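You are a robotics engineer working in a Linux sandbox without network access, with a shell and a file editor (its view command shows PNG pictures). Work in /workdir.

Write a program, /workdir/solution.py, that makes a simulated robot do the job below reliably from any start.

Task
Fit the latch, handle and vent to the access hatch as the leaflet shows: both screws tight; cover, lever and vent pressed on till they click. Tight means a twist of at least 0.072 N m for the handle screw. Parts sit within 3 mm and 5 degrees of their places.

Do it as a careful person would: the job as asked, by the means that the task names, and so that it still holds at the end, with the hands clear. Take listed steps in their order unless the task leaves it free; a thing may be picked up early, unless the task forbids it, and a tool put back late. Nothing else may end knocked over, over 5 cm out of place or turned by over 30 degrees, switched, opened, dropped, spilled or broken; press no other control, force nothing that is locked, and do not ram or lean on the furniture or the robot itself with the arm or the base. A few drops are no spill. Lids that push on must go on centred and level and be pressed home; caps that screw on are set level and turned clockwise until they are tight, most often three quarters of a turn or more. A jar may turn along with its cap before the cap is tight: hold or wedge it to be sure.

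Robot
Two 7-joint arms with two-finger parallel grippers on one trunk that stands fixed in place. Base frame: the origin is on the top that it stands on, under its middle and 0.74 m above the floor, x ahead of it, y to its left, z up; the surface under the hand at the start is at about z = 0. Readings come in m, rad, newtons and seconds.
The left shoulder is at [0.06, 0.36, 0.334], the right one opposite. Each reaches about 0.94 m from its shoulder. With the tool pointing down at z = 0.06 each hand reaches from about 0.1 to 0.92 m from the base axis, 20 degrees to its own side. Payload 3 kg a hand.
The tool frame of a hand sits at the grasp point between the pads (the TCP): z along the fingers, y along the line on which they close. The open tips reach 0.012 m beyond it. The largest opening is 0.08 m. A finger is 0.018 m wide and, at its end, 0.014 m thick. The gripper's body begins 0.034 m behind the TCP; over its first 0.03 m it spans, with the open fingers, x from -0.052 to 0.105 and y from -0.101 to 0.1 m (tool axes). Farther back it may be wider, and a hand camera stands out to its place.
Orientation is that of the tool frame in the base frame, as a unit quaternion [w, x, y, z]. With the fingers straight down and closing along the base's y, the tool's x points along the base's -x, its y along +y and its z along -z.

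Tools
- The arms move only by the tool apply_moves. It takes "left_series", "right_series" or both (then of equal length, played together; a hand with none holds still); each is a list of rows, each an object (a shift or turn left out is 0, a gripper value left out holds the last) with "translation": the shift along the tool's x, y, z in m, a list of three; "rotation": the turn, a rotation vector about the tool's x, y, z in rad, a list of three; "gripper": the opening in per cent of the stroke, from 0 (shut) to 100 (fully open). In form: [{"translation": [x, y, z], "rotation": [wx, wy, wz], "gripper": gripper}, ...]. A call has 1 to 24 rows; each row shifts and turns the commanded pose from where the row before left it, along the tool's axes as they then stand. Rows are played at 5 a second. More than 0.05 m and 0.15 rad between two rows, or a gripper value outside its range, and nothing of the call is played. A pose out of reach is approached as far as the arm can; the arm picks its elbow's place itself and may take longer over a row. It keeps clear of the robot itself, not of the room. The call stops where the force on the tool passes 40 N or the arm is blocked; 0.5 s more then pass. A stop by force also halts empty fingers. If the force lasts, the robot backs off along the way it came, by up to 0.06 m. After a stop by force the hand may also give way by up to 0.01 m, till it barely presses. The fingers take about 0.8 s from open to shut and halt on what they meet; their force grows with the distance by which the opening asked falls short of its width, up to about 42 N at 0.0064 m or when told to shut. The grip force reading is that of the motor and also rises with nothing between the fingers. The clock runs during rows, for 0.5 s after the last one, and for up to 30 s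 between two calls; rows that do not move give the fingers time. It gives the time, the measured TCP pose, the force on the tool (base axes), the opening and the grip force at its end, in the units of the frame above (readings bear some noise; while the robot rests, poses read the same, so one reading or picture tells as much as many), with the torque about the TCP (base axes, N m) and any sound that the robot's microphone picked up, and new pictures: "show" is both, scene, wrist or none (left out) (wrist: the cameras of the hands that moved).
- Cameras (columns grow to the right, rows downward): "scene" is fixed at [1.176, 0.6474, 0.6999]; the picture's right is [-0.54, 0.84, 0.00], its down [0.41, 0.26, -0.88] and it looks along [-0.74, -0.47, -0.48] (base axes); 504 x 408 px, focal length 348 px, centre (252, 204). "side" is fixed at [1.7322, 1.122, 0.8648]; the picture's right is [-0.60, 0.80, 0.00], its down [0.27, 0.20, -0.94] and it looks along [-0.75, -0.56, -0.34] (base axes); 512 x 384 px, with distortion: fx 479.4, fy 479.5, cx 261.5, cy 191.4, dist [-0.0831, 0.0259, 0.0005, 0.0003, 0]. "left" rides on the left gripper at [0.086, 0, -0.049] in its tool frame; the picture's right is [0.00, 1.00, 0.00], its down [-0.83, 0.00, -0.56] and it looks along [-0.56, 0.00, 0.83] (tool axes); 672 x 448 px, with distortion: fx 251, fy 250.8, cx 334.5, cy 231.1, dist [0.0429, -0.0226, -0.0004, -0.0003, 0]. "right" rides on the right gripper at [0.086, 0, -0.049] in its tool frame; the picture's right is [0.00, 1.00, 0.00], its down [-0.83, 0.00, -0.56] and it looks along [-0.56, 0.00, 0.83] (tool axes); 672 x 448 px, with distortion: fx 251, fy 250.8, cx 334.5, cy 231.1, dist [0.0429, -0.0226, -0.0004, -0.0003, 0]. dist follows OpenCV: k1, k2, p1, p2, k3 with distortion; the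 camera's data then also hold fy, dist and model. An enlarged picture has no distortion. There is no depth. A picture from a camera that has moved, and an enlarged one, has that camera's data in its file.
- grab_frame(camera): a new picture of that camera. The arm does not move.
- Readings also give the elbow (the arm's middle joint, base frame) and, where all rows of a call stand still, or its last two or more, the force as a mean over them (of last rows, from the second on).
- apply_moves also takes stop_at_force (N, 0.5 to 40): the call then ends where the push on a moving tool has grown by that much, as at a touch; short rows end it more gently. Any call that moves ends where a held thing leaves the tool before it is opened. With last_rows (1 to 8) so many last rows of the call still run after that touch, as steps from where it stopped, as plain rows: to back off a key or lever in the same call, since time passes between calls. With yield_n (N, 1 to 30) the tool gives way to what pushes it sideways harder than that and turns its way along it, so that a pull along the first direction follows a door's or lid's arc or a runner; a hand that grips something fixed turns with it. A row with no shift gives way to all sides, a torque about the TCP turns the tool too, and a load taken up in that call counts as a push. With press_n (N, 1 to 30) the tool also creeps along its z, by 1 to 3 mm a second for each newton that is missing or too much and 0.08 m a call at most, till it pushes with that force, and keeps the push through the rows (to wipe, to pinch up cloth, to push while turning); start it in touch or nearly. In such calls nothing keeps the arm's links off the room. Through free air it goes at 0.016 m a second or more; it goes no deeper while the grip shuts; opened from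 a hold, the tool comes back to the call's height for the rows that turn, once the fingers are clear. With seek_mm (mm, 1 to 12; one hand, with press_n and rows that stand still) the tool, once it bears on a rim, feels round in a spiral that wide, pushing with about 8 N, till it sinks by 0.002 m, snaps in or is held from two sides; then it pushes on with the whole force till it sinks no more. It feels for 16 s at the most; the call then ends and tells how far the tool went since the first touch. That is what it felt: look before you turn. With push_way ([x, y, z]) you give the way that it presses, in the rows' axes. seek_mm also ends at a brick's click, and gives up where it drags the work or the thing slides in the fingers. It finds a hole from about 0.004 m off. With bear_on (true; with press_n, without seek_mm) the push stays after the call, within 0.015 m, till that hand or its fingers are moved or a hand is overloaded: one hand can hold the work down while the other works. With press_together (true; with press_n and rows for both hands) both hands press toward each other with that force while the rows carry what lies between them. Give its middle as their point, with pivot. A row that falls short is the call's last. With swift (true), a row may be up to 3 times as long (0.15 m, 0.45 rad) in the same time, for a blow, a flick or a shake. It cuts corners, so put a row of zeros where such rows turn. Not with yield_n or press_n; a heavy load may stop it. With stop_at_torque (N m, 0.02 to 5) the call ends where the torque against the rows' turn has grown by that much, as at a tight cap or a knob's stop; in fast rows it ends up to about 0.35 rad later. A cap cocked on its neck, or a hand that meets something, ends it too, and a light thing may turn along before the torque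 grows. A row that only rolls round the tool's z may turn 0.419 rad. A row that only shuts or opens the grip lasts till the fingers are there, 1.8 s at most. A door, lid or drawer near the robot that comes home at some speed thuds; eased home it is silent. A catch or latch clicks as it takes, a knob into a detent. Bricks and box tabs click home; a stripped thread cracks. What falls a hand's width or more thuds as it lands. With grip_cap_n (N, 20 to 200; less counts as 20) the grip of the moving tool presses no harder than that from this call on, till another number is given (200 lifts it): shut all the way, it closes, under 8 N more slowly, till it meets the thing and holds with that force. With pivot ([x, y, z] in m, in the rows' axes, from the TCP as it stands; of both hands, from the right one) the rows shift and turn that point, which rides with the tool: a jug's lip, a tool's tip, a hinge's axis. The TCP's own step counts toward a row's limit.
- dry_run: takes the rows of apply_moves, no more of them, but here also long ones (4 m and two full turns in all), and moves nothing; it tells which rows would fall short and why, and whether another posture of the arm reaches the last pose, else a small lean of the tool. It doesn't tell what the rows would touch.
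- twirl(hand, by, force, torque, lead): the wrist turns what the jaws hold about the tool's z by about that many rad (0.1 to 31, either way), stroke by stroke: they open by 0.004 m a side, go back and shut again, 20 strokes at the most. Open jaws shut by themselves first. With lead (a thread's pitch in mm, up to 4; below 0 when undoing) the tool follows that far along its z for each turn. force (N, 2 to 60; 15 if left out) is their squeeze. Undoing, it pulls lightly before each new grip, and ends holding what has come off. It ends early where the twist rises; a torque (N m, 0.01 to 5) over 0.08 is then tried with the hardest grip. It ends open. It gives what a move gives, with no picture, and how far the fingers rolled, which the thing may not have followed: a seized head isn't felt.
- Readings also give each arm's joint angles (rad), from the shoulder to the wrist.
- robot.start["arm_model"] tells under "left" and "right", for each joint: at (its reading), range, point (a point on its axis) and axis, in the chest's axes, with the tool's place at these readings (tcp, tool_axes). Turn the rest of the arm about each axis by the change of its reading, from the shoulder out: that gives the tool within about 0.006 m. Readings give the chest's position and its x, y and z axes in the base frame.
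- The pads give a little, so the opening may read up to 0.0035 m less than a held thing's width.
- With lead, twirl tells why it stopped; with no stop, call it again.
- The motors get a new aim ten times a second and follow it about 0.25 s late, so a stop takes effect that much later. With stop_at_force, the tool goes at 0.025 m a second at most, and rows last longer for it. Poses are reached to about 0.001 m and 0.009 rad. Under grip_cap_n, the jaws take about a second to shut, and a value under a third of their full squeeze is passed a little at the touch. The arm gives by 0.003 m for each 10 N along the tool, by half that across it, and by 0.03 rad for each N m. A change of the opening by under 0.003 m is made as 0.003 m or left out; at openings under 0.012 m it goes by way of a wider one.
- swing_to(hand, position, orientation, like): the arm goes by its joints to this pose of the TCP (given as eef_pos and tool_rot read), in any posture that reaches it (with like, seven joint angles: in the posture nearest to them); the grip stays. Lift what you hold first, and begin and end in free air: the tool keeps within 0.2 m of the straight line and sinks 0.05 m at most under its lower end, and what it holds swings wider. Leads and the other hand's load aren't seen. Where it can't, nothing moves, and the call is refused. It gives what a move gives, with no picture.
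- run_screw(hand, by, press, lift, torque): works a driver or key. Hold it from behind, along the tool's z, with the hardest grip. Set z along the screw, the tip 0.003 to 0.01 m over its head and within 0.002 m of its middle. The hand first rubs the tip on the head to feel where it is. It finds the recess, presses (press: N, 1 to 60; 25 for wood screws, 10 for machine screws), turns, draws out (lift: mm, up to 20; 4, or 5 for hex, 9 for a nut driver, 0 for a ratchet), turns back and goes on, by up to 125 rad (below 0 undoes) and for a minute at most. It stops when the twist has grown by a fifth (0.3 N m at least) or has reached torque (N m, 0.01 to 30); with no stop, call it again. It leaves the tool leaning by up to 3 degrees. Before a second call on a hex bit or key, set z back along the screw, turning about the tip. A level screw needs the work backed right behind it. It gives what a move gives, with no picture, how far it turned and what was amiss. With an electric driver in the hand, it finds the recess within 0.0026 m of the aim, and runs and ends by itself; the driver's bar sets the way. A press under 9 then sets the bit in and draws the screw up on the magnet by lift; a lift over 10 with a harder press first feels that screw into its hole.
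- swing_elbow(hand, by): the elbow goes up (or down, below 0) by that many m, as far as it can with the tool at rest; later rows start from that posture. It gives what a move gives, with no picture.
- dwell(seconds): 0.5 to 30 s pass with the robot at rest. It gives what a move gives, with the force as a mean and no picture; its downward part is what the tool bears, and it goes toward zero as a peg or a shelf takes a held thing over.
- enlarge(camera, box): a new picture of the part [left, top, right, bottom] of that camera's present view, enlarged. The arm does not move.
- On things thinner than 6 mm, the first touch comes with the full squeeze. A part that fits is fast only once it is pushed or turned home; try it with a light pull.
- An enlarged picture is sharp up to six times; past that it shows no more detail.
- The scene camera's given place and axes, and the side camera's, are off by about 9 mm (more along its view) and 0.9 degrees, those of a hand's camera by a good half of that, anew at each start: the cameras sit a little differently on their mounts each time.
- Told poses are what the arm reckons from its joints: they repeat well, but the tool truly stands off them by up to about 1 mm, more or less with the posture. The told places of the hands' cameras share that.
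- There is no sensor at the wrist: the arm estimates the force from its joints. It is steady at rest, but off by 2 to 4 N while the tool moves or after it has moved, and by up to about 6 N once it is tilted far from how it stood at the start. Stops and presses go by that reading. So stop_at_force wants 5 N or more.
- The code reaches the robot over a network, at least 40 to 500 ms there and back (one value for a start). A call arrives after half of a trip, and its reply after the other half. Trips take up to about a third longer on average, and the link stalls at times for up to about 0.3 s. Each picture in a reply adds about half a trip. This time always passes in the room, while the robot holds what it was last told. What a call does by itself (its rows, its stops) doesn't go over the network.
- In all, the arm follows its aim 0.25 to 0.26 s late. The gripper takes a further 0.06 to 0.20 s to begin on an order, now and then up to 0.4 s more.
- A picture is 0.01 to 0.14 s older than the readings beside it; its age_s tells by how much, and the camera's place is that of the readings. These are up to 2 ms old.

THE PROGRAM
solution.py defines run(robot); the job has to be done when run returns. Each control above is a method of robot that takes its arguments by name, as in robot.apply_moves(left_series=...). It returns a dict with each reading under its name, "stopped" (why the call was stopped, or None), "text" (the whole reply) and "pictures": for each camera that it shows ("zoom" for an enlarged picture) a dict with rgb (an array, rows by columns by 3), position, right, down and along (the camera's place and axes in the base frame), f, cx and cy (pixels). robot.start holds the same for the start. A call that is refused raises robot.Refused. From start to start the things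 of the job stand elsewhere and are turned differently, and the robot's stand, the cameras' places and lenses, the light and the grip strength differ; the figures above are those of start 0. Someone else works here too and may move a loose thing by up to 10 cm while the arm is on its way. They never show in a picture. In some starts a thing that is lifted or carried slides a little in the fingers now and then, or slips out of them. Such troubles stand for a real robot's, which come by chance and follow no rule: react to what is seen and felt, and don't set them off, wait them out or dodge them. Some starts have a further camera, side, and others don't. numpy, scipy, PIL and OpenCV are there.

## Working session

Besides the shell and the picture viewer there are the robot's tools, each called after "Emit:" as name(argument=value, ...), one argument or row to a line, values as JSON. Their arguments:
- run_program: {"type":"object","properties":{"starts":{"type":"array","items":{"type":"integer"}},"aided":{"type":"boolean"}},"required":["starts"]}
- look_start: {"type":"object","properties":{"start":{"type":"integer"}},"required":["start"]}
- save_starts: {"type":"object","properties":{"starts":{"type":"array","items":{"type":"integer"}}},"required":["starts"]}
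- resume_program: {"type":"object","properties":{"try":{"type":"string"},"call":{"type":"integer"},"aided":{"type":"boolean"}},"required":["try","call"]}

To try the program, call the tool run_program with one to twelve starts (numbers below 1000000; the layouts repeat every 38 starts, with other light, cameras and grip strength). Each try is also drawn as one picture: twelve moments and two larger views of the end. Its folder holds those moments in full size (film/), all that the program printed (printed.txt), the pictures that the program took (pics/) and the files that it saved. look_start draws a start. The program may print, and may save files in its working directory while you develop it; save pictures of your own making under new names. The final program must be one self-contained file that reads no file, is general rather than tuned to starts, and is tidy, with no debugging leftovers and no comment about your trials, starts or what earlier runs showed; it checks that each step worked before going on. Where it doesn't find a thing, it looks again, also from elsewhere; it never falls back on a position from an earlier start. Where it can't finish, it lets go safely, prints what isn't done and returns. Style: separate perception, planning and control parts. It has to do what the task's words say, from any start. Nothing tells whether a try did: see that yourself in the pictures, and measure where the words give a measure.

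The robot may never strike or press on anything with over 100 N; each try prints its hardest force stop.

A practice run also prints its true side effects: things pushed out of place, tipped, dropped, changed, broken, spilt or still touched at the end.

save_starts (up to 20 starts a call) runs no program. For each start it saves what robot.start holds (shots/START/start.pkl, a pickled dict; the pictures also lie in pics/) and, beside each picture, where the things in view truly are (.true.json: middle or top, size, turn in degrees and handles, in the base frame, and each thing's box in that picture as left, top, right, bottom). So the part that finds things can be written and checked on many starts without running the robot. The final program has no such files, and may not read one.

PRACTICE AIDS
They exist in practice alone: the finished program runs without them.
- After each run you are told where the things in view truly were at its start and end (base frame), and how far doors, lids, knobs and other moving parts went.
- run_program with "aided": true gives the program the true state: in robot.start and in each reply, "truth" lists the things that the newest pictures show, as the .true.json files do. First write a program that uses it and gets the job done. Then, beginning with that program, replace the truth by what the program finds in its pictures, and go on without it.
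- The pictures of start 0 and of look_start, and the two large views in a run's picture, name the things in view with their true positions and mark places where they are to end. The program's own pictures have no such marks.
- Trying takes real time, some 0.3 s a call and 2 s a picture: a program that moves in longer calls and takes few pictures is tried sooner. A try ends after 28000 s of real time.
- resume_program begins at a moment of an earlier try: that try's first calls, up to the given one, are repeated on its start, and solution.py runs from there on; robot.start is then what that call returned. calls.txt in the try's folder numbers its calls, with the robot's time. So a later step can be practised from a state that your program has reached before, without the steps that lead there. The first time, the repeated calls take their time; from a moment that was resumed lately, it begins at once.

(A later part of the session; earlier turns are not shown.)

```bash
cd /workdir; cat src/c_perception.py src/d_kinematics.py
```

```text
# ======================================================================================
# Perception: pictures and model matching
# ======================================================================================

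class Picture:
    """A picture without distortion. Its true place is the told one times the mount's error."""

    def __init__(self, data, mount=None):
        self.rgb = np.ascontiguousarray(data["rgb"])
        self.focal, self.centre = data["f"], np.array([data["cx"], data["cy"]])
        if "dist" in data:
            matrix = np.array([[data["f"], 0, data["cx"]], [0, data["fy"], data["cy"]], [0, 0, 1]])
            plain = np.array([[data["f"], 0, data["cx"]], [0, data["f"], data["cy"]], [0, 0, 1]])
            self.rgb = cv2.undistort(self.rgb, matrix, np.array(data["dist"], float), None, plain)
        self.centre = self.centre - 0.5
        axes = Rotation.from_matrix(np.column_stack([data["right"], data["down"], data["along"]])).as_matrix()
        self.told = frame(data["position"], axes)
        self.mount = np.eye(4) if mount is None else mount
        self.size = np.array(self.rgb.shape[1::-1])
        self.in_the_way = []
        self.tones = cv2.GaussianBlur(tones_of(self.rgb), (0, 0), 0.7)

    @property
    def pose(self):
        return self.told @ self.mount

    def project(self, points, pose=None):
        local = apply(inverse(self.pose if pose is None else pose), points)
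        depth = np.maximum(local[..., 2], 1e-3)
        return self.centre + self.focal * local[..., :2] / depth[..., None], depth

    def shows(self, pixels, margin=3):
        return np.all((pixels > margin) & (pixels < self.size - 1 - margin), -1)

    def ray(self, pixels):
        pixels = np.asarray(pixels, float)
        local = np.concatenate([(pixels - self.centre) / self.focal, np.ones(pixels.shape[:-1] + (1,))], -1)
        return unit(local) @ self.pose[:3, :3].T


def tones_of(rgb):
    """Brightness and two hues on a logarithmic scale, so that steps do not depend on the light."""
    log = np.log(rgb.astype(np.float32) + 12)
    mixing = np.array([[0.3, 0.5, 0.2], [1, 0, -1], [-0.5, 1, -0.5]], np.float32)
    return log @ mixing.T


def sample(image, pixels):
    """The image's values at an array of pixels (..., 2)."""
    shape = pixels.shape[:-1]
    points = pixels.reshape(-1, 2).astype(np.float32)
    width = 1024
    padded = np.zeros((-(-max(len(points), 1) // width) * width, 2), np.float32)
    padded[:len(points)] = points
    values = cv2.remap(image, padded.reshape(-1, width, 2), None, cv2.INTER_LINEAR, borderMode=cv2.BORDER_REPLICATE)
    return values.reshape((-1,) + image.shape[2:])[:len(points)].reshape(shape + image.shape[2:])


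def hidden(points, eye, solids, grow=0.0):
    """Which points are hidden from the eye. A solid does not hide what lies in or on it."""
    blocked = np.zeros(len(points), bool)
    if not len(points):
        return blocked
    middle = points.mean(0)
    spread = np.linalg.norm(points - middle, axis=1).max()
    sight = eye - middle
    for is_round, pose, half in solids:
        offset = pose[:3, 3] - middle
        nearest = np.clip(offset @ sight / (sight @ sight), 0, 1) * sight
        if np.linalg.norm(offset - nearest) > spread + np.linalg.norm(half) + grow:
            continue
        start = (points - pose[:3, 3]) @ pose[:3, :3]
        way = (eye - points) @ pose[:3, :3]
        way[np.abs(way) < 1e-9] = 1e-9
        size = half + grow
        ends = np.sort([(-size - start) / way, (size - start) / way], 0)
        enter, leave = ends[0].max(1), ends[1].min(1)
        if is_round:
            a, b = np.sum(way[:, :2] ** 2, 1), np.sum(start[:, :2] * way[:, :2], 1)
            root = np.sqrt(np.maximum(b * b - a * (np.sum(start[:, :2] ** 2, 1) - size[0] ** 2), 0))
            enter, leave = np.maximum(enter, (-b - root) / a), np.minimum(leave, (-b + root) / a)
        crossing = (enter < leave) & (leave > 0) & (enter < 1)
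        blocked |= crossing if grow > 0 else crossing & ~is_inside(is_round, half + 0.3 * MM, start)
    return blocked


def visible_edges(shape, eye):
    """The edge points seen from an eye in the shape's frame: points, tangents, darker sides, weights."""
    points, tangents, first, second, darker, radius = shape.columns()
    sight = unit(eye - points)
    facing_first, facing_second = np.sum(sight * first, 1), np.sum(sight * second, 1)
    outline = facing_first * facing_second < 0
    across = unit(np.cross(tangents, sight))
    across *= np.sign(np.sum(across * (first + second), 1))[:, None]
    points = points + radius[:, None] * np.where(outline[:, None], across, unit(first + second))
    crease = np.select([radius < 1.1 * MM, radius < 2.2 * MM], [1.0, 0.3], 0.0)
    weights = np.where(outline, 1.0, crease * (facing_first > 0.12) * (facing_second > 0))
    weights = weights * np.linalg.norm(np.cross(tangents, sight), axis=1)
    keep = weights > 0.05
    keep[keep] = ~hidden(points[keep], eye, shape.solids)
    return points[keep], tangents[keep], darker[keep], weights[keep]


class EdgeMatches:
    """For each edge point of a shape that a picture shows, the picture's edges near it."""

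    FAINT = 0.022

    def __init__(self, picture, camera, shape, pose, reach, blockers):
        eye = camera[:3, 3]
        points, tangents, darker, weights = visible_edges(shape, apply(inverse(pose), eye))
        points, tangents, darker = apply(pose, points), tangents @ pose[:3, :3].T, darker @ pose[:3, :3].T
        pixels, depth = picture.project(points, camera)
        keep = picture.shows(pixels)
        keep[keep] = ~hidden(points[keep], eye, blockers)
        keep[keep] = ~hidden(points[keep], eye, picture.in_the_way, 0.8 * MM)
        self.share = weights[keep].sum() / max(weights.sum(), 1e-9)
        self.points, self.weights, self.pixels = points[keep], weights[keep], pixels[keep]
        self.scale = picture.focal / (np.median(depth[keep]) if keep.any() else 1.0)
        along = unit(picture.project(self.points + tangents[keep] * 1e-4, camera)[0] - self.pixels)
        self.normals = along[:, ::-1] * (-1, 1)
        toward_dark = picture.project(self.points + darker[keep] * 1e-4, camera)[0] - self.pixels
        polarity = np.sign(np.sum(toward_dark * self.normals, 1)) * np.any(darker[keep] != 0, 1)
        axial = -np.sum(self.normals * (self.pixels - picture.centre), 1) / picture.focal
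        self.slopes = np.column_stack([self.normals, axial]) @ camera[:3, :3].T * (picture.focal / depth[keep])[:, None]
        self.find_edges(picture, along, polarity, max(reach * self.scale, 3.0),
                        np.clip(shape.spacing * self.scale / 4, 0.7, 3.0))

    def find_edges(self, picture, along, polarity, reach, width):
        steps = np.arange(-math.ceil(reach) - 2, math.ceil(reach) + 3, dtype=float)
        lines = self.pixels[:, None] + steps[:, None] * self.normals[:, None]
        profile = sum(sample(picture.tones, lines + side * width * along[:, None]) for side in (-1, 0, 1)) / 3
        slope = (profile[:, 2:] - profile[:, :-2]) / 2
        strength = np.linalg.norm(slope, axis=2)
        strength[slope[:, :, 0] * polarity[:, None] > 0] = 0
        before, peak, after = strength[:, :-2], strength[:, 1:-1], strength[:, 2:]
        is_peak = (peak > before) & (peak >= after) & picture.shows(lines[:, 2:-2], 1)
        self.offsets = steps[2:-2] + np.where(is_peak, (before - after) / np.minimum(
            2 * (before + after - 2 * peak), -1e-9), 0)
        self.strength = np.where(is_peak, peak, 0)
        self.belief = self.strength ** 2 / (self.strength ** 2 + self.FAINT ** 2)

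    def pull(self, expected, blur):
        """Where each point's edge most likely lies, and how sure that is."""
        near = self.belief * np.exp(-0.5 * ((self.offsets - expected[:, None]) / blur) ** 2)
        votes = near * np.sqrt(self.strength) + 1e-12
        best = near.max(1)
        return np.sum(votes * self.offsets, 1) / votes.sum(1), best / (best + 0.15)

    def support(self, blur):
        """The weighted count of the points that have an edge at their place, and of all points."""
        best = np.max(self.belief * np.exp(-0.5 * (self.offsets / blur) ** 2), 1)
        return float(best @ self.weights), float(self.weights.sum())


def twist_slopes(matches, pivot):
    """How the matches' pixels move with a shift and a turn about the pivot, in the pivot's axes."""
    axes = pivot[:3, :3]
    return np.hstack([matches.slopes @ axes, np.cross(matches.points - pivot[:3, 3], matches.slopes) @ axes])


def twisted(pivot, twist):
    """The motion that a twist about the pivot stands for."""
    return pivot @ frame(twist[:3], rotation_of(twist[3:])) @ inverse(pivot)


def spread(x, y, z, roll, pitch, yaw):
    """How far a pose may be off: three shifts in millimetres and three turns in degrees."""
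    return np.maximum([x * MM, y * MM, z * MM, roll * DEG, pitch * DEG, yaw * DEG], 1e-6)


class Fit:
    """Refines a shape's pose on pictures, and with mount_spread also the error of the camera's mount.

    The pose moves about the pivot, as far as its spread allows. Each place from which the
    pictures were taken may be off by what the arm's readings are.
    """

    ARM_ERROR = spread(0.4, 0.4, 0.4, 0.05, 0.05, 0.05)
    FINEST = 0.15 * MM

    def __init__(self, pictures, shape, pose, pose_spread, reach, blockers=(), pivot=None, mount_spread=None):
        self.pictures, self.shape, self.blockers, self.first_pose = pictures, shape, blockers, pose
        self.pivot = frame(apply(pose, shape.corners().mean(0))) if pivot is None else pivot
        places = [tuple(np.round(p.told[:3, 3] / (3 * MM))) for p in pictures]
        self.stations = [sorted(set(places)).index(place) for place in places]
        count = len(set(places))
        spreads = [pose_spread, np.full(6, 1e-6) if mount_spread is None else mount_spread]
        self.stiffness = np.concatenate(spreads + [self.ARM_ERROR if count > 1 else np.full(6, 1e-6)] * count) ** -2.0
        self.state = np.zeros(len(self.stiffness))
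        self.information = np.diag(self.stiffness)
        while reach > 0.5 * MM:
            self.improve(reach, reach / 2.5)
            reach /= 2.5
        self.improve(0.5 * MM, 0.4 * MM)
        final = self.matches(1 * MM)
        counts = np.array([m.support(max(1.0, 0.35 * MM * m.scale)) for m in final])
        self.score = counts[:, 0].sum() / max(counts[:, 1].sum(), 8)
        self.share = max(m.share for m in final)

    @property
    def pose(self):
        return twisted(self.pivot, self.state[:6]) @ self.first_pose

    @property
    def mount_change(self):
        return twisted(np.eye(4), self.state[6:12])

    def camera(self, index):
        own = self.state[12 + 6 * self.stations[index]:][:6]
        return self.pictures[index].pose @ self.mount_change @ twisted(np.eye(4), own)

    def matches(self, reach):
        return [EdgeMatches(p, self.camera(i), self.shape, self.pose, reach, self.blockers)
                for i, p in enumerate(self.pictures)]

    def improve(self, reach, next_reach):
        matches = self.matches(reach)
        slopes = []
        for i, m in enumerate(matches):
            rows = np.zeros((len(m.points), len(self.state)))
            rows[:, :6] = twist_slopes(m, moved(self.pivot, self.pivot[:3, :3] @ self.state[:3]))
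            rows[:, 6:12] = rows[:, 12 + 6 * self.stations[i]:][:, :6] = -twist_slopes(m, self.camera(i))
            slopes.append(rows)
        step = np.zeros(len(self.state))
        for blur in np.geomspace(reach / 2, max(next_reach / 2.5, self.FINEST), 5):
            self.information, pull = np.diag(self.stiffness), -self.stiffness * self.state
            for m, rows in zip(matches, slopes):
                width = max(blur * m.scale, 1.0)
                target, sure = m.pull(rows @ step, width)
                weights = sure * m.weights * min(1.0, 120 / max(m.weights.sum(), 1)) / (0.6 * width) ** 2
                self.information += rows.T @ (rows * weights[:, None])
                pull += rows.T @ (weights * target)
            step = np.linalg.solve(self.information, pull)
        self.state += step


# ======================================================================================
# Planning: the arms
# ======================================================================================

def angle_about(axis, a, b):
    """The turn about an axis that takes the vectors a to the vectors b."""
    return np.arctan2(np.cross(a, b) @ axis, np.sum(a * b, -1) - (a @ axis) * (b @ axis))


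def angles_about_two(first, second, a, b):
    """Both ways to take a to b by a turn about the second axis and then one about the first.

    The axes are at right angles. Each way comes with the mask of the rows for which it exists.
    """
    along_first, along_second = b @ first, a @ second
    rest = np.sum(a * a, -1) - along_first ** 2 - along_second ** 2
    across = np.sqrt(np.maximum(rest, 0))[:, None] * np.cross(first, second)
    middle = along_first[:, None] * first + along_second[:, None] * second
    return [(angle_about(first, c, b), angle_about(second, a, c), rest > 0)
            for c in (middle + across, middle - across)]


class Arm:
    """Kinematics of one arm, with its links as rows of spheres."""

    def __init__(self, start, side):
        model = start["arm_model"][side]
        chest = frame(start["chest position"], np.array(start["chest axes"]).T)
        self.side = side
        self.low, self.high = np.array(model["range"]).T
        self.axes = unit(np.array(model["axis"]) @ chest[:3, :3].T)
        self.points = apply(chest, model["point"])
        self.tool = chest @ frame(model["tcp"], Rotation.from_matrix(np.array(model["tool_axes"]).T).as_matrix())
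        straight = self.links(-np.array([model["at"]]))[0]
        self.axes = np.array([straight[i + 1, :3, :3] @ self.axes[i] for i in range(7)])
        self.points = np.array([apply(straight[i + 1], self.points[i]) for i in range(7)])
        self.tool = straight[7] @ self.tool
        self.shoulder, self.elbow, self.wrist = self.points[[1, 3, 5]]

    def links(self, joints):
        """For each posture, the motions of the foot and the seven links from the zero posture."""
        poses = np.tile(np.eye(4), (len(joints), 8, 1, 1))
        for i in range(7):
            step = np.tile(np.eye(4), (len(joints), 1, 1))
            step[:, :3, :3] = rotations(self.axes[i], joints[:, i])
            step[:, :3, 3] = self.points[i] - step[:, :3, :3] @ self.points[i]
            poses[:, i + 1] = poses[:, i] @ step
        return poses

    def forward(self, joints):
        return self.links(np.array([joints]))[0, 7] @ self.tool

    def postures(self, pose, last=None):
        """The elbow-bent postures within the joint ranges that put the tool at the pose."""
        if last is None:
            last = np.arange(self.low[6] + 0.03, self.high[6], 0.06)
        motion = pose @ inverse(self.tool)
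        seen = apply(inverse(motion), self.shoulder) - self.points[6]
        seen = rotations(self.axes[6], last) @ seen + self.points[6] - self.wrist
        upper, fore = self.shoulder - self.elbow, self.wrist - self.elbow
        cosine = (upper @ upper + fore @ fore - np.sum(seen ** 2, -1)) / (
            2 * np.linalg.norm(upper) * np.linalg.norm(fore))
        reached = np.abs(cosine) < 1
        last, seen = last[reached], seen[reached]
        bend = wrap(angle_about(self.axes[3], fore, upper) - np.arccos(cosine[reached]))
        found = [np.zeros((0, 7))]
        wanted = rotations(self.axes[3], -bend) @ upper - fore
        for fifth, sixth, exists in angles_about_two(self.axes[4], self.axes[5], seen, wanted):
            below = (rotations(self.axes[3], bend) @ rotations(self.axes[4], fifth)
                     @ rotations(self.axes[5], sixth) @ rotations(self.axes[6], last))
            above = motion[:3, :3] @ below.transpose(0, 2, 1)
            along = np.tile(self.axes[2], (len(last), 1))
            for first, second, _ in angles_about_two(self.axes[0], self.axes[1], along, above @ self.axes[2]):
                rest = rotations(self.axes[1], -second) @ rotations(self.axes[0], -first) @ above
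                third = angle_about(self.axes[2], self.axes[1], rest @ self.axes[1])
                found.append(np.column_stack([first, second, third, bend, fifth, sixth, last])[exists])
        found = np.vstack(found)
        return found[np.all((found > self.low) & (found < self.high), 1)]
```

```bash
cd /workdir; cat stub.py dev/lib.py dev/base.py dev/vis.py dev/rect.py dev/dims.py mont.py summ.py
```

```text
import sys
sys.path.insert(0,'/workdir/dev')
exec(open('/workdir/dev/exp.py').read())
import glob as _g
for _f in sorted(_g.glob('/workdir/src/*.py')):
    exec(compile(open(_f).read(),_f,'exec'))
import pickle,json,time,os,sys
np.set_printoptions(precision=4, suppress=True, linewidth=170)
import numpy as np, cv2, json, pickle, os, time
from scipy.spatial.transform import Rotation as Rot
np.set_printoptions(precision=4, suppress=True, linewidth=160)
def quat2R(q): return Rot.from_quat([q[1],q[2],q[3],q[0]]).as_matrix()
def R2quat(R):
    q=Rot.from_matrix(R).as_quat(); return [float(q[3]),float(q[0]),float(q[1]),float(q[2])]
def expR(w): return Rot.from_rotvec(np.asarray(w,float)).as_matrix()
def logR(R): return Rot.from_matrix(R).as_rotvec()
def Rz(a): return expR([0,0,a])
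def Ry(a): return expR([0,a,0])
def Rx(a): return expR([a,0,0])
DOWN=np.diag([-1.,1,-1])
def down(yaw=0,pitch=0): return Rz(np.radians(yaw))@Ry(np.radians(pitch))@DOWN
CAMP=np.array([0.086,0,-0.049]); a_=np.radians(34.15)
CAMR=np.array([[0,1,0],[-np.cos(a_),0,-np.sin(a_)],[-np.sin(a_),0,np.cos(a_)]]).T
class Dev:
    def __init__(s,robot):
        s.robot=robot; s.r=dict(robot.start); s.log=[]
    def call(s,name,**k):
        t=time.time()
        r=getattr(s.robot,name)(**k)
        s.r.update({a:b for a,b in r.items()})
        s.dt=time.time()-t
        return r
    def pose(s,h): return np.array(s.r[h+'_eef_pos']),quat2R(s.r[h+'_tool_rot'])
    def q(s,h): return np.array(s.r[h+'_joint angles'])
    def truth(s,n): return [t for t in s.r['truth'] if t['name'].startswith(n)]
    def move(s,h,p=None,R=None,g=None,step=.04,turn=.14,verbose=True,**k):
        p0,R0=s.pose(h)
        p=p0 if p is None else np.array(p,float); R=R0 if R is None else R
        w=logR(R0.T@R); n=max(1,int(np.ceil(max(np.linalg.norm(p-p0)/step,np.linalg.norm(w)/turn))))
        rows=[]
        for i in range(n):
            Ri=R0@expR(w*i/n)
            row={'translation':(Ri.T@(p-p0)/n).tolist(),'rotation':(w/n).tolist()}
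            if g is not None: row['gripper']=g
            rows.append(row)
        for i in range(0,n,24):
            r=s.call('apply_moves',**{h+'_series':rows[i:i+24]},**k)
            if r['stopped']: break
        p1,R1=s.pose(h)
        if verbose: print('move',h,p1,'err',(p1-p)*1000,np.degrees(logR(R1@R.T)).round(2),'F',s.r[h+'_wrist_force'],'gap',s.r[h+'_finger_gap'],'q',s.q(h),'t',s.r['t'],'real %.1f'%s.dt,r['stopped'] or '')
        return r
    def grip(s,h,g,**k):
        r=s.call('apply_moves',**{h+'_series':[{'gripper':g}]},**k)
        print('grip',g,'gap',s.r[h+'_finger_gap'],'force',s.r[h+'_grasp_force'],'F',s.r[h+'_wrist_force'],r['stopped'] or '')
        return r
    def campose(s,target,dist,yaw,pitch):
        R=down(yaw,pitch); c=np.array(target)-dist*(R@CAMR)[:,2]
        return c-R@CAMP,R
    def px(s,h,X):
        p,R=s.pose(h); x=(R@CAMR).T@(np.array(X)-p-R@CAMP)
        return np.array([334.5+251*x[0]/x[2],231.1+251*x[1]/x[2]]),x[2]
    def zoom(s,h,X,size,tag=None):
        (u,v),z=s.px(h,X); hh=max(size/2/z*251,448/12); w=hh*1.5
        u=np.clip(u,w,672-w); v=np.clip(v,hh,448-hh)
        r=s.call('enlarge',camera=h,box=[float(u-w),float(v-hh),float(u+w),float(v+hh)])
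        pic=r['pictures']['zoom']
        if tag: s.save(tag,pic,h)
        return pic
    def frame(s,h,tag=None):
        r=s.call('grab_frame',camera=h); pic=r['pictures'][h]
        if tag: s.save(tag,pic,h)
        return pic
    def save(s,tag,pic,h):
        os.makedirs('my',exist_ok=True)
        d=dict(pic); d['truth']=s.r.get('truth')
        if h in('left','right'): d['tcp']=s.pose(h); d['gap']=s.r[h+'_finger_gap']; d['hand']=h
        pickle.dump(d,open(f'my/{tag}.pkl','wb')); cv2.imwrite(f'my/{tag}.png',pic['rgb'][...,::-1])
from lib import *
def load(f): return pickle.load(open(f,'rb'))
def overlay(pic,shape,pose,camera=None,blockers=(),im=None,gain=1.5,col=(0,255,0)):
    if im is None: im=np.clip(pic.rgb[...,::-1]*gain,0,255).astype('u1').copy()
    m=EdgeMatches(pic,pic.pose if camera is None else camera,shape,pose,1*MM,blockers)
    for p in m.pixels: cv2.circle(im,(int(p[0]*16),int(p[1]*16)),16,col,-1,cv2.LINE_AA,4)
    return im
def montage(ims,cols,sc=1.0,out='/workdir/pics/m.png',labels=None):
    h,w=ims[0].shape[:2]
    ims=[cv2.resize(i,(int(w*sc),int(h*sc)),interpolation=cv2.INTER_AREA if sc<1 else cv2.INTER_CUBIC) for i in ims]
    if labels:
        for i,l in zip(ims,labels): cv2.putText(i,str(l),(3,13),0,0.45,(0,255,255),1,cv2.LINE_AA)
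    while len(ims)%cols: ims.append(np.zeros_like(ims[0]))
    cv2.imwrite(out,np.vstack([np.hstack(ims[i:i+cols]) for i in range(0,len(ims),cols)]))
def show(T): return (T[:3,3]*1000).round(2), (vector_of(T[:3,:3])/DEG).round(2)
from lib import *
def load(f): return pickle.load(open(f,'rb'))
def proj(p,X):
    x=(X-p['position'])@np.array([p['right'],p['down'],p['along']]).T
    u=x[...,0]/x[...,2]; v=x[...,1]/x[...,2]
    return p['cx']+p['f']*u,p['cy']+p['f']*v
def rect(p,T,w,h,res,grid=0.01,gain=1.6):
    xs=np.arange(-w/2,w/2,res); ys=np.arange(h/2,-h/2,-res)
    X=apply(T,np.stack(list(np.meshgrid(xs,ys))+[np.zeros((len(ys),len(xs)))],-1))
    u,v=proj(p,X); im=cv2.remap(p['rgb'][...,::-1],u.astype('f4'),v.astype('f4'),cv2.INTER_CUBIC)
    im=np.clip(im*gain,0,255).astype('u1')
    for g in np.arange(-30,30)*grid:
        x=int(round((g+w/2)/res)); y=int(round((h/2-g)/res))
        if 0<=x<len(xs): im[::6,x]=(0,255,0); cv2.putText(im,f'{g*1000:.0f}',(x,10),0,.35,(0,255,255))
        if 0<=y<len(ys): im[y,::6]=(0,255,0); cv2.putText(im,f'{g*1000:.0f}',(0,y),0,.35,(0,255,255))
    return im
def back(p,uv,T):
    d=np.array([p['right'],p['down'],p['along']]).T@np.array([(uv[0]-p['cx'])/p['f'],(uv[1]-p['cy'])/p['f'],1])
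    Ti=inverse(T); o=apply(Ti,p['position']); d=Ti[:3,:3]@d
    return ((o-d*o[2]/d[2])[:2]*1000).round(1)
def tri(obs):
    A=np.zeros((3,3)); b=np.zeros(3)
    for p,uv in obs:
        d=unit(np.array([p['right'],p['down'],p['along']]).T@np.array([(uv[0]-p['cx'])/p['f'],(uv[1]-p['cy'])/p['f'],1]))
        M=np.eye(3)-np.outer(d,d); A+=M; b+=M@p['position']
    return np.linalg.solve(A,b)
# joint refinement of shape parameters, poses and the mount
from vis import *
def hatch(d):
    s=Shape(3); top=d['top']; sx,sy=d['sx'],d['sy']
    s.box((-d['w'],d['w']),(-d['l'],d['l']),(d['bot'],top))
    s.square((sx,sy,top),(d['rec'],d['rec'])); s.ring((sx,sy,top-d['dep']),d['bore'])
    for k in(-1,1): s.ring((sx+k*d['pitch'],sy,top-d['dep']),d['sh'])
    s.ring((d['vx'],d['vy'],top),d['vd']); s.square((sx,d['l'],d['mz']),(d['mw'],d['mh']),EY)
    return s.finish()
def latch(d):
    s=Shape(1.5)
    s.box((-d['w'],d['w']),(-d['tail'],d['back']),(0,d['h'])); s.box((-d['fw'],d['fw']),(d['back'],d['back']+d['ft']),(0,d['h']),radius=.3)
    s.box((-d['bw'],d['bw']),(d['back']+d['ft']-2,d['bl']),(d['h']/2-d['bh'],d['h']/2+d['bh']),radius=2.3)
    s.square((0,0,d['h']),(d['sq'],d['sq']))
    return s.finish()
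def plate(d):
    s=Shape(1.5).box((-d['w'],d['w']),(-d['w'],d['w']),(0,d['h'])).ring((0,0,d['h']),d['bore'])
    for k in(-1,1): s.ring((k*d['pitch'],0,d['h']),d['sh'])
    return s.finish()
def cover(d): return Shape(1.5).box((-d['w'],d['w']),(-d['w'],d['w']),(0,d['h']),radius=.4).ring((0,0,d['h']),d['bore']).finish()
def vent(d):
    s=Shape(2).cylinder(d['d'],(d['fz'],d['h'])).cylinder(d['sd'],(0,d['fz']))
    for i in range(8): s.ring((0,0,d['h']),d[f'r{i}'],dark=(-1)**i)
    return s.finish()
def cassette(d): return Shape(1.2).cylinder(d['d'],(0,d['h'])).ring((0,0,d['h']),d['b']).finish()
def screw(d): return Shape(.8).cylinder(d['hd'],(0,d['hh']),radius=.8).cylinder(d['sd'],(-d['l'],0),radius=.9,rims=(-1,)).finish()
def lever(d):
    return Shape(2).cylinder(d['d'],(0,d['h']),radius=1.5).box((0,d['l']),(-d['w'],d['w']),(d['b'],d['t']),radius=2.5).finish()
def block(d):
    s=Shape(2).box((-d['a'],d['b']),(-d['w'],d['w']),(0,d['h'])).ring((0,0,d['h']),d['d0']).ring((d['x1'],0,d['h']),d['d1']).ring((d['x2'],0,d['h']),d['d1'])
    s.box((-d['s'],d['s']),(-d['s'],d['s']),(d['h']-3,d['top']),radius=.5)
    return s.finish()
def stand(d): return Shape(2).box((-d['a'],d['b']),(-d['w'],d['w']),(0,d['h']),radius=2.5).box((d['r0'],d['r1']),(-d['rw'],d['rw']),(d['h']-3,d['rh']),radius=2.5).finish()
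def driver(d):
    s=Shape(3).box((-d['a'],d['a']),(-d['b'],d['b']),(0,d['h'])).ring((0,0,d['h']),d['hole'])
    s.box((-d['w'],d['w']),(-d['w2'],d['w2']),(d['z0'],d['z1']),radius=5).cylinder(d['sd'],(d['h']-2,92),rims=()).cylinder(d['cd'],(d['cz'],d['z0']+1),rims=())
    return s.finish()
SH=dict(hatch=(hatch,dict(w=125,l=95,bot=15,top=55,sx=-62,sy=38,rec=53.4,dep=2.5,bore=25.1,pitch=19.5,sh=5.6,vx=62,vy=-22,vd=45,mz=33,mw=21.6,mh=20)),
 latch=(latch,dict(w=9.8,tail=19,back=58,h=19,fw=28,ft=2.2,bw=7,bh=6,bl=71,sq=9.8)),
 plate=(plate,dict(w=26,h=10,bore=14,pitch=19.5,sh=6.6)),cover=(cover,dict(w=29.7,h=15,bore=15.6)),
 vent=(vent,dict(d=58,fz=12,h=21,sd=44,r0=45.3,r1=38.7,r2=33.6,r3=27.1,r4=21.9,r5=15.3,r6=10,r7=4.8)),
 cassette=(cassette,dict(d=23,h=10,b=14.4)),screw=(screw,dict(hd=9.4,hh=4,sd=5,l=22)),
 lever=(lever,dict(d=20,h=44,l=112,w=8,b=30,t=44)),block=(block,dict(a=14,b=101,w=19.5,h=19,d0=12,x1=43,x2=86,d1=6.4,s=4,top=76)),
 stand=(stand,dict(a=15,b=105,w=15,h=8,r0=92,r1=104,rw=14,rh=41)),
 driver=(driver,dict(a=53,b=36,h=68,hole=10,w=21,w2=21,z0=114,z1=226,sd=7,cd=24,cz=94)))
def refine(name,pics,pose,sp,iters=3,reach=3*MM,blockers=(),fixed=(),quiet=False):
    fn,d=SH[name]; keys=[k for k in d if k not in fixed]
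    for it in range(iters):
        f=Fit(pics,fn(d),pose,sp,reach if it==0 else 1.2*MM,blockers); pose=f.pose
        base=fn(d); rows=[];tg=[];ws=[]
        for i,m in enumerate(f.matches(1.5*MM)):
            if len(m.points)==0: continue
            eye=apply(inverse(pose),f.camera(i)[:3,3]); cols=[]
            for k in keys:
                d2=dict(d); d2[k]+=0.002; p2=apply(pose,visible_edges(fn(d2),eye)[0])
                j=np.argmin(np.linalg.norm(m.points[:,None]-p2[None],axis=2),1); dp=p2[j]-m.points; dp[np.linalg.norm(dp,axis=1)>1e-5]=0
                cols.append(np.sum(dp*m.slopes,1)/0.002)
            st=np.zeros((len(m.points),6*len(pics))); st[:,6*f.stations[i]:6*f.stations[i]+6]=-twist_slopes(m,f.camera(i))
            rows.append((m,np.hstack([np.array(cols).T,twist_slopes(m,f.pivot),st])))
        stiff=np.concatenate([np.full(len(keys),1.0),sp,np.tile(Fit.ARM_ERROR,len(pics))])**-2.; x=np.zeros(len(stiff))
        x0=np.zeros(len(stiff)); x0[len(keys)+6:len(keys)+6+len(f.state)-12]=f.state[12:]
        for blur in (.8,.6,.4,.3,.2,.2) if it<2 else (.3,.2,.2):
            H=np.diag(stiff); g=-stiff*x0
            for m,J in rows:
                w=max(1,blur*MM*m.scale); t,s=m.pull(J@x,w); ww=s*m.weights/w**2; H+=J.T@(J*ww[:,None]); g+=J.T@(ww*t)
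            x=np.linalg.solve(H,g)
        for k,v in zip(keys,x): d[k]+=v
        pose=twisted(f.pivot,x[len(keys):len(keys)+6])@pose
    f=Fit(pics,fn(d),pose,sp,1*MM,blockers); sd=np.sqrt(np.diag(np.linalg.inv(H)))
    if not quiet: print(name,'score %.2f'%f.score,show(f.pose),' '.join(f'{k}={d[k]:.2f}'+('?' if s>.25 else '') for k,s in zip(keys,sd)))
    return f
if __name__=='__main__':
    M='/workdir/runs/005_start12/my/'; mount=np.eye(4)
    import glob
    L=lambda *ns:[Picture(load(f),mount) for n in ns for f in sorted(glob.glob(M+n+'_?.pkl'))]
    pics=L('hatch','recess','mortise'); pose=flat(0.517,0.1085,0,-3*DEG)
    for it in range(2):
        f=Fit(pics,hatch(SH['hatch'][1]),pose,spread(5,5,0,0,0,2),8*MM if it==0 else 2*MM,mount_spread=spread(5,5,5,.5,.5,.5)); mount[:]=mount@f.mount_change; pose=f.pose
        print(show(mount),show(pose),f.score, (f.state[12:].reshape(-1,6)[:,:3]*1000).round(1).tolist())
        f=refine('hatch',pics,pose,spread(1,1,0,0,0,1),fixed=('top',),reach=2*MM)
    ims=[overlay(pics[i],f.shape,f.pose,f.camera(i)) for i in (1,6)]; H=f.shape.placed(f.pose)
    sp=spread(3,3,0,0,0,3)
    for n,ns,pose,s in [('latch',['latch'],flat(.525,.288,0,220*DEG)@shift(y=-.026),sp),('plate',['plate'],flat(.737,.135,0,3*DEG),sp),('cover',['cover'],flat(.661,.26,0,-94*DEG),sp),
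        ('vent',['vent'],flat(.792,.282,0,0),sp),('cassette',['cassette'],flat(.81,.22,0,0),sp),
        ('screw',['screw'],flat(.449,.242,.0035,-112*DEG)@turn(EY,84*DEG)@shift(z=.009),spread(2,2,.5,2,2,8)),
        ('lever',['lever'],flat(.283,.293,.012,0),spread(2,2,.5,0,0,1)),('block',['lever','spindle'],flat(.261,.212,0,0),sp),('stand',['lever'],flat(.283,.293,0,0),spread(.3,1,0,0,0,.2)),('driver',['driver'],flat(.293,.09,0,0),sp)]:
        pics=L(*ns); bl=H+(lev if n in('block','stand') else []); f=refine(n,pics,pose,s,blockers=bl,iters=4)
        if n=='lever': lev=f.shape.placed(f.pose)
        ims.append(overlay(pics[1],f.shape,f.pose,f.camera(1),bl))
    montage(ims,4,.72)
import sys,cv2,numpy as np,glob
# usage: mont.py cols scale files...
cols=int(sys.argv[1]); sc=float(sys.argv[2]); fs=sys.argv[3:]
ims=[]
for f in fs:
    i=cv2.imread(f); i=cv2.resize(i,(int(672*sc),int(448*sc)),interpolation=cv2.INTER_AREA if sc<1 else cv2.INTER_CUBIC)
    cv2.putText(i,f.split('/')[-1][:-4],(4,14),0,0.5,(0,255,0),1); ims.append(i)
while len(ims)%cols: ims.append(np.zeros_like(ims[0]))
cv2.imwrite('/workdir/pics/m.png',np.vstack([np.hstack(ims[i:i+cols]) for i in range(0,len(ims),cols)]))
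import json,glob,pickle,collections
rows=collections.defaultdict(list)
extra=set()
for s in range(38):
    th={}
    for f in glob.glob(f'shots/{s}/pics/*.true.json'):
        for t in json.load(open(f))['things']:
            if 'size' not in t: extra.add((s,json.dumps({k:v for k,v in t.items() if k!='box'}))); continue
            th[(t['name'],tuple(t['centre']))]=t
    for k,t in sorted(th.items()):
        rows[t['name']].append((s,t))
for n,l in rows.items():
    print('==',n,set(tuple(t['size']) for s,t in l))
    if 'leaflet' in n or 'screwdr' in n or 'spindle' in n:
        print(collections.Counter((tuple(t['centre']),t['yaw'],t['tilt']) for s,t in l)); continue
    print('; '.join(f"{s}:{int(t['centre'][0]*1000)},{int(t['centre'][1]*1000)}"+(f",z{int(t['centre'][2]*1000)}" if 'lever' in n else '')+f" y{t['yaw']:.0f}"+(f" t{t['tilt']}" if t['tilt'] not in(0,83) else '') for s,t in l))
for e in sorted(extra)[:10]: print(e)
print(len(extra))
```

View /workdir/start0/pics/000_scene.png

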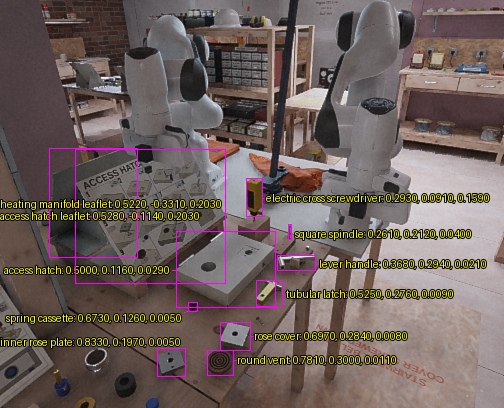

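```bash
cd /workdir; cat summ.txt | cut -c1-1500; ls runs runs/*/my | head -150; cat shots/0/pics/000_scene.true.json | head -60
```

```text
== start 0 L [0.4505, 0.4863, 0.2635] R [0.6148, 0.0143, 0.3585] scene [1.176  0.6474 0.6999] [-0.0, 0.0001, 0.334]
    access hatch [0.5, 0.116, 0.029] [0.25, 0.199, 0.057] 179.0 0 [0.0, 0.057] 
    access hatch leaflet [0.528, -0.114, 0.203] [0.42, 0.193, 0.265] 180.0 0 [0.07, 0.335] 
    electric cross screwdriver [0.293, 0.091, 0.159] [0.042, 0.042, 0.134] 180.0 0 [0.092, 0.226] 
    handle screw [0.34, 0.153, 0.003] [0.009, 0.009, 0.026] 10.0 83 [-0.003, 0.01] 
    handle screw [0.622, 0.31, 0.003] [0.009, 0.009, 0.026] 65.0 83 [-0.003, 0.01] 
    heating manifold leaflet [0.522, -0.331, 0.203] [0.42, 0.193, 0.265] 0.0 0 [0.07, 0.335] 
    inner rose plate [0.833, 0.197, 0.005] [0.052, 0.052, 0.01] -123.0 0 [0.0, 0.01] 
    lever handle [0.368, 0.294, 0.021] [0.02, 0.122, 0.044] -6.0 90 [0.011, 0.031] 
    rose cover [0.697, 0.284, 0.008] [0.059, 0.059, 0.015] -165.0 0 [0.0, 0.015] 
    round vent [0.781, 0.3, 0.011] [0.058, 0.058, 0.021] -175.0 0 [0.0, 0.021] 
    spring cassette [0.673, 0.126, 0.005] [0.023, 0.023, 0.01] -147.0 0 [0.0, 0.01] 
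    square spindle [0.261, 0.212, 0.04] [0.008, 0.008, 0.072] 180.0 0 [0.004, 0.076] 
    tubular latch [0.525, 0.276, 0.009] [0.056, 0.09, 0.019] -91.0 0 [0.0, 0.019] 
== start 1 L [0.4199, 0.5246, 0.2634] R [0.576, -0.015, 0.3055] scene [1.7826 1.0687 0.7949] [-0.0, 0.0001, 0.334]
    access hatch [0.509, 0.083, 0.029] [0.25, 0.199, 0.057] 173.0 0 [0.0, 0.057] 
    access hatch leaflet [0.528, -0.114, 0.203] [0.42, 0.193, 0.265] 180.0 0 [0.07, 0.335] 
    electric cross screwdriver [0.293, 0.091, 0.159] [0.042, 0.042, 0.134] 180.0 0 [0.092, 0.226] 
    handle screw [0.446, 0.263, 0.003] [0.009, 0.009, 0.026] -37.0 83 [-0.003, 0.01] 
    handle screw [0.486, 0.334, 0.003] [0.009, 0.009, 0.026] 179.0 83 [-0.004, 0.01] 
    heating manifold leaflet [0.522, -0.331, 0.203] [0.42, 0.193, 0.265] 0.0 0 [0.07, 0.335] 
    inner rose plate [0.725, 0.212, 0.005] [0.052, 0.052, 0.01] 127.0 0 [0.0, 0.01] 
    lever handle [0.309, 0.312, 0.021] [0.02, 0.122, 0.044] 158.0 90 [0.011, 0.032] 
    rose cover [0.683, 0.307, 0.008] [0.059, 0.059, 0.015] -154.0 0 [0.0, 0.015] 
    round vent [0.79, 0.322, 0.011] [0.058, 0.058, 0.021] -47.0 0 [0.0, 0.021] 
    spring cassette [0.514, 0.27, 0.005] [0.023, 0.023, 0.01] -87.0 0 [0.0, 0.01] 
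    square spindle [0.261, 0.212, 0.04] [0.008, 0.008, 0.072] 180.0 0 [0.004, 0.076] 
    tubular latch [0.735, 0.059, 0.009] [0.056, 0.09, 0.019] 43.0 0 [0.0, 0.019] 
== start 2 L [0.4313, 0.4586, 0.2784] R [0.4826, 0.05, 0.3688] scene [-0.088   0.0223  0.8878] [-0.0, -0.0001, 0.3341]
    access hatch [0.513, 0.138, 0.029] [0.25, 0.199, 0.057] 7.0 0 [0.0, 0.057] 
    access hatch leaflet [0.528, -0.064, 0.203] [0.42, 0.193, 0.265] 180.0 0 [0.07, 0.335] 
    electric cross screwdriver [0.293, 0.141, 0.159] [0.042, 0.042, 0.134] 180.0 0 [0.092, 0.226] 
    handle screw [0.47, 0.379, 0.003] [0.009, 0.009, 0.026] 112.0 83 [-0.004, 0.01] 
    handle screw [0.489, 0.346, 0.003] [0.009, 0.009, 0.026] 150.0 83 [-0.004, 0.01] 
    heating manifold leaflet [0.522, -0.281, 0.203] [0.42, 0.193, 0.265] 0.0 0 [0.07, 0.335] 
    inner rose plate [0.717, 0.165, 0.005] [0.052, 0.052, 0.01] -79.0 0 [0.0, 0.01] 
    lever handle [0.243, 0.213, 0.01] [0.02, 0.122, 0.044] 165.0 90 [-0.001, 0.02] 
    rose cover [0.668, 0.331, 0.008] [0.059, 0.059, 0.015] -156.0 0 [0.0, 0.015] 
    round vent [0.774, 0.292, 0.011] [0.058, 0.058, 0.021] 23.0 0 [0.0, 0.021] 
    spring cassette [0.501, 0.302, 0.005] [0.023, 0.023, 0.01] -83.0 0 [0.0, 0.01] 
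    square spindle [0.261, 0.262, 0.04] [0.008, 0.008, 0.072] 180.0 0 [0.004, 0.076] 
    tubular latch [0.562, 0.313, 0.009] [0.056, 0.09, 0.019] 3.0 0 [0.0, 0.019] 
== start 3 L [0.4953, 0.4538, 0.2853] R [0.5564, -0.0628, 0.3376] scene [1.2635 0.9554 0.6473] [-0.0002, 0.0, 0.3339]
    access hatch [0.467, 0.084, 0.029] [0.25, 0.199, 0.057] 9.0 0 [0.0, 0.057] 
    access hatch leaflet [0.479, -0.12, 0.203] [0.42, 0.193, 0.265] -179.0 0 [0.07, 0.335] 
    electric cross screwdriver [0.243, 0.091, 0.159] [0.042, 0.042, 0.134] 180.0 0 [0.092, 0.226] 
    handle screw [0.37, 0.275, 0.003] [0.009, 0.009, 0.026] -154.0 83 [-0.004, 0.01] 
    heating manifold leaflet [0.472, -0.331, 0.203] [0.42, 0.193, 0.265] 0.0 0 [0.07, 0.335] 
    inner rose plate [0.679, 0.074, 0.005] [0.052, 0.052, 0.01] -158.0 0 [0.0, 0.01] 
    lever handle [0.255, 0.245, 0.022] [0.02, 0.122, 0.044] -91.0 179 [-0.001, 0.044] 
    rose cover [0.732, 0.298, 0.008] [0.059, 0.059, 0.015] -153.0 0 [0.0, 0.015] 
    round vent [0.713, 0.189, 0.011] [0.058, 0.058, 0.021] 6.0 0 [0.0, 0.021] 
    spring cassette [0.437, 0.301, 0.005] [0.023, 0.023, 0.01] -27.0 0 [0.0, 0.01] 
    square spindle [0.211, 0.212, 0.04] [0.008, 0.008, 0.072] 180.0 0 [0.004, 0.076] 
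    tubular latch [0.556, 0.259, 0.009] [0.056, 0.09, 0.019] -98.0 0 [0.0, 0.019] 
== start 4 L [0.4966, 0.4523, 0.2963] R [0.5249, 0.0135, 0.3704] scene [1.3142 0.8781 0.8791] [-0.0001, 0.0001, 0.334]
    access hatch [0.577, 0.132, 0.029] [0.25, 0.199, 0.057] -177.0 0 [0.0, 0.057] 
    access hatch leaflet [0.578, -0.114, 0.203] [0.42, 0.193, 0.265] 180.0 0 [0.07, 0.335] 
    electric cross screwdriver [0.343, 0.091, 0.159] [0.042, 0.042, 0.134] 180.0 0 [0.092, 0.226] 
    handle screw [0.323, 0.173, 0.003] [0.009, 0.009, 0.026] 86.0 83 [-0.004, 0.01] 
    handle screw [0.569, 0.266, 0.003] [0.009, 0.009, 0.026] -58.0 83 [-0.003, 0.01] 
    heating manifold leaflet [0.572, -0.331, 0.203] [0.42, 0.193, 0.265] 0.0 0 [0.07, 0.335] 
    inner rose plate [0.844, 0.068, 0.005] [0.052, 0.052, 0.01] -52.0 0 [0.0, 0.01] 
    lever handle [0.255, 0.278, 0.01] [0.02, 0.122, 0.044] 125.0 90 [-0.001, 0.02] 
    rose cover [0.663, 0.293, 0.008] [0.059, 0.059, 0.015] -4.0 0 [0.0, 0.015] 
    round vent [0.763, 0.233, 0.011] [0.058, 0.058, 0.021] 173.0 0 [0.0, 0.021] 
    spring cassette [0.75, 0.154, 0.005] [0.023, 0.023, 0.01] 142.0 0 [0.0, 0.01] 
    square spindle [0.311, 0.212, 0.04] [0.008, 0.008, 0.072] 180.0 0 [0.004, 0.076] 
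    tubular latch [0.482, 0.304, 0.009] [0.056, 0.09, 0.019] -57.0 0 [0.0, 0.019] 
== start 5 L [0.4519, 0.4962, 0.3027] R [0.6428, 0.0263, 0.2623] scene [1.4912 0.809  0.8333] [0.0001, 0.0001, 0.3339]
    access hatch [0.559, 0.108, 0.029] [0.25, 0.199, 0.057] -178.0 0 [0.0, 0.057] 
    access hatch leaflet [0.578, -0.114, 0.203] [0.42, 0.193, 0.265] 180.0 0 [0.07, 0.335] 
    electric cross screwdriver [0.343, 0.091, 0.159] [0.042, 0.042, 0.134] 180.0 0 [0.092, 0.226] 
runs:
003_start3
004_start11
005_start12
006_start15
007_start17

runs/004_start11/my:
leaf.pkl
leaf.png
leaf_00.pkl
leaf_00.png
leaf_01.pkl
leaf_01.png
leaf_02.pkl
leaf_02.png
leaf_03.pkl
leaf_03.png
leaf_10.pkl
leaf_10.png
leaf_11.pkl
leaf_11.png
leaf_12.pkl
leaf_12.png
leaf_13.pkl
leaf_13.png
leaf_20.pkl
leaf_20.png
leaf_21.pkl
leaf_21.png
leaf_22.pkl
leaf_22.png
leaf_23.pkl
leaf_23.png

runs/005_start12/my:
cassette_0.pkl
cassette_0.png
cassette_1.pkl
cassette_1.png
cassette_2.pkl
cassette_2.png
cover_0.pkl
cover_0.png
cover_1.pkl
cover_1.png
cover_2.pkl
cover_2.png
driver_0.pkl
driver_0.png
driver_1.pkl
driver_1.png
driver_2.pkl
driver_2.png
hatch_0.pkl
hatch_0.png
hatch_1.pkl
hatch_1.png
hatch_2.pkl
hatch_2.png
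latch_0.pkl
latch_0.png
latch_1.pkl
latch_1.png
latch_2.pkl
latch_2.png
lever_0.pkl
lever_0.png
lever_1.pkl
lever_1.png
lever_2.pkl
lever_2.png
mortise_0.pkl
mortise_0.png
mortise_1.pkl
mortise_1.png
plate_0.pkl
plate_0.png
plate_1.pkl
plate_1.png
plate_2.pkl
plate_2.png
recess_0.pkl
recess_0.png
recess_1.pkl
recess_1.png
recess_2.pkl
recess_2.png
screw_0.pkl
screw_0.png
screw_1.pkl
screw_1.png
screw_2.pkl
screw_2.png
spindle_0.pkl
spindle_0.png
spindle_1.pkl
spindle_1.png
spindle_2.pkl
spindle_2.png
vent_0.pkl
vent_0.png
vent_1.pkl
vent_1.png
vent_2.pkl
vent_2.png

runs/007_start17/my:
fing0.pkl
fing0.png
fing1.pkl
fing1.png
fing2.pkl
fing2.png
fing3.pkl
fing3.png
hand0.pkl
hand0.png
hand1.pkl
hand1.png
hand2.pkl
hand2.png
own0.pkl
own0.png
own1.pkl
own1.png
{"time_s": 0.0, "things": [{"name": "access hatch", "centre": [0.5, 0.116, 0.029], "size": [0.25, 0.199, 0.057], "yaw": 179.0, "tilt": 0, "foot_top_z": [0.0, 0.057], "box": [176, 231, 275, 307]}, {"name": "tubular latch", "centre": [0.525, 0.276, 0.009], "size": [0.056, 0.09, 0.019], "yaw": -91.0, "tilt": 0, "foot_top_z": [0.0, 0.019], "box": [256, 280, 282, 306]}, {"name": "square spindle", "centre": [0.261, 0.212, 0.04], "size": [0.008, 0.008, 0.072], "yaw": 180.0, "tilt": 0, "foot_top_z": [0.004, 0.076], "box": [288, 224, 291, 239]}, {"name": "spring cassette", "centre": [0.673, 0.126, 0.005], "size": [0.023, 0.023, 0.01], "yaw": -147.0, "tilt": 0, "foot_top_z": [0.0, 0.01], "box": [188, 302, 197, 311]}, {"name": "inner rose plate", "centre": [0.833, 0.197, 0.005], "size": [0.052, 0.052, 0.01], "yaw": -123.0, "tilt": 0, "foot_top_z": [0.0, 0.01], "box": [157, 348, 185, 376]}, {"name": "handle screw", "centre": [0.34, 0.153, 0.003], "size": [0.009, 0.009, 0.026], "yaw": 10.0, "tilt": 83, "foot_top_z": [-0.003, 0.01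]}, {"name": "handle screw", "centre": [0.622, 0.31, 0.003], "size": [0.009, 0.009, 0.026], "yaw": 65.0, "tilt": 83, "foot_top_z": [-0.003, 0.01]}, {"name": "rose cover", "centre": [0.697, 0.284, 0.008], "size": [0.059, 0.059, 0.015], "yaw": -165.0, "tilt": 0, "foot_top_z": [0.0, 0.015], "box": [220, 322, 250, 350]}, {"name": "lever handle", "centre": [0.368, 0.294, 0.021], "size": [0.02, 0.122, 0.044], "yaw": -6.0, "tilt": 90, "foot_top_z": [0.011, 0.031], "box": [277, 255, 315, 270]}, {"name": "round vent", "centre": [0.781, 0.3, 0.011], "size": [0.058, 0.058, 0.021], "yaw": -175.0, "tilt": 0, "foot_top_z": [0.0, 0.021], "box": [207, 350, 233, 375]}, {"name": "access hatch leaflet", "centre": [0.528, -0.114, 0.203], "size": [0.42, 0.193, 0.265], "yaw": 180.0, "tilt": 0, "foot_top_z": [0.07, 0.335], "box": [75, 149, 225, 283]}, {"name": "electric cross screwdriver", "centre": [0.293, 0.091, 0.159], "size": [0.042, 0.042, 0.134], "yaw": 180.0, "tilt": 0, "foot_top_z": [0.092, 0.226], "box": [246, 178, 262, 216]}, {"name": "heating manifold leaflet", "centre": [0.522, -0.331, 0.203], "size": [0.42, 0.193, 0.265], "yaw": 0.0, "tilt": 0, "foot_top_z": [0.07, 0.335], "box": [49, 148, 137, 257]}]}
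```

```bash
cd /workdir; python3 mont.py 4 0.6 runs/004_start11/my/leaf_{00,01,02,03,10,11,12,13,20,21,22,23}.png; cp pics/m.png pics/leaf.png; python3 mont.py 4 0.6 runs/005_start12/my/{hatch_1,recess_0,mortise_1,latch_1,plate_1,cover_1,vent_1,cassette_1,screw_1,lever_1,spindle_1,driver_1}.png
```

```text
(no output)
```

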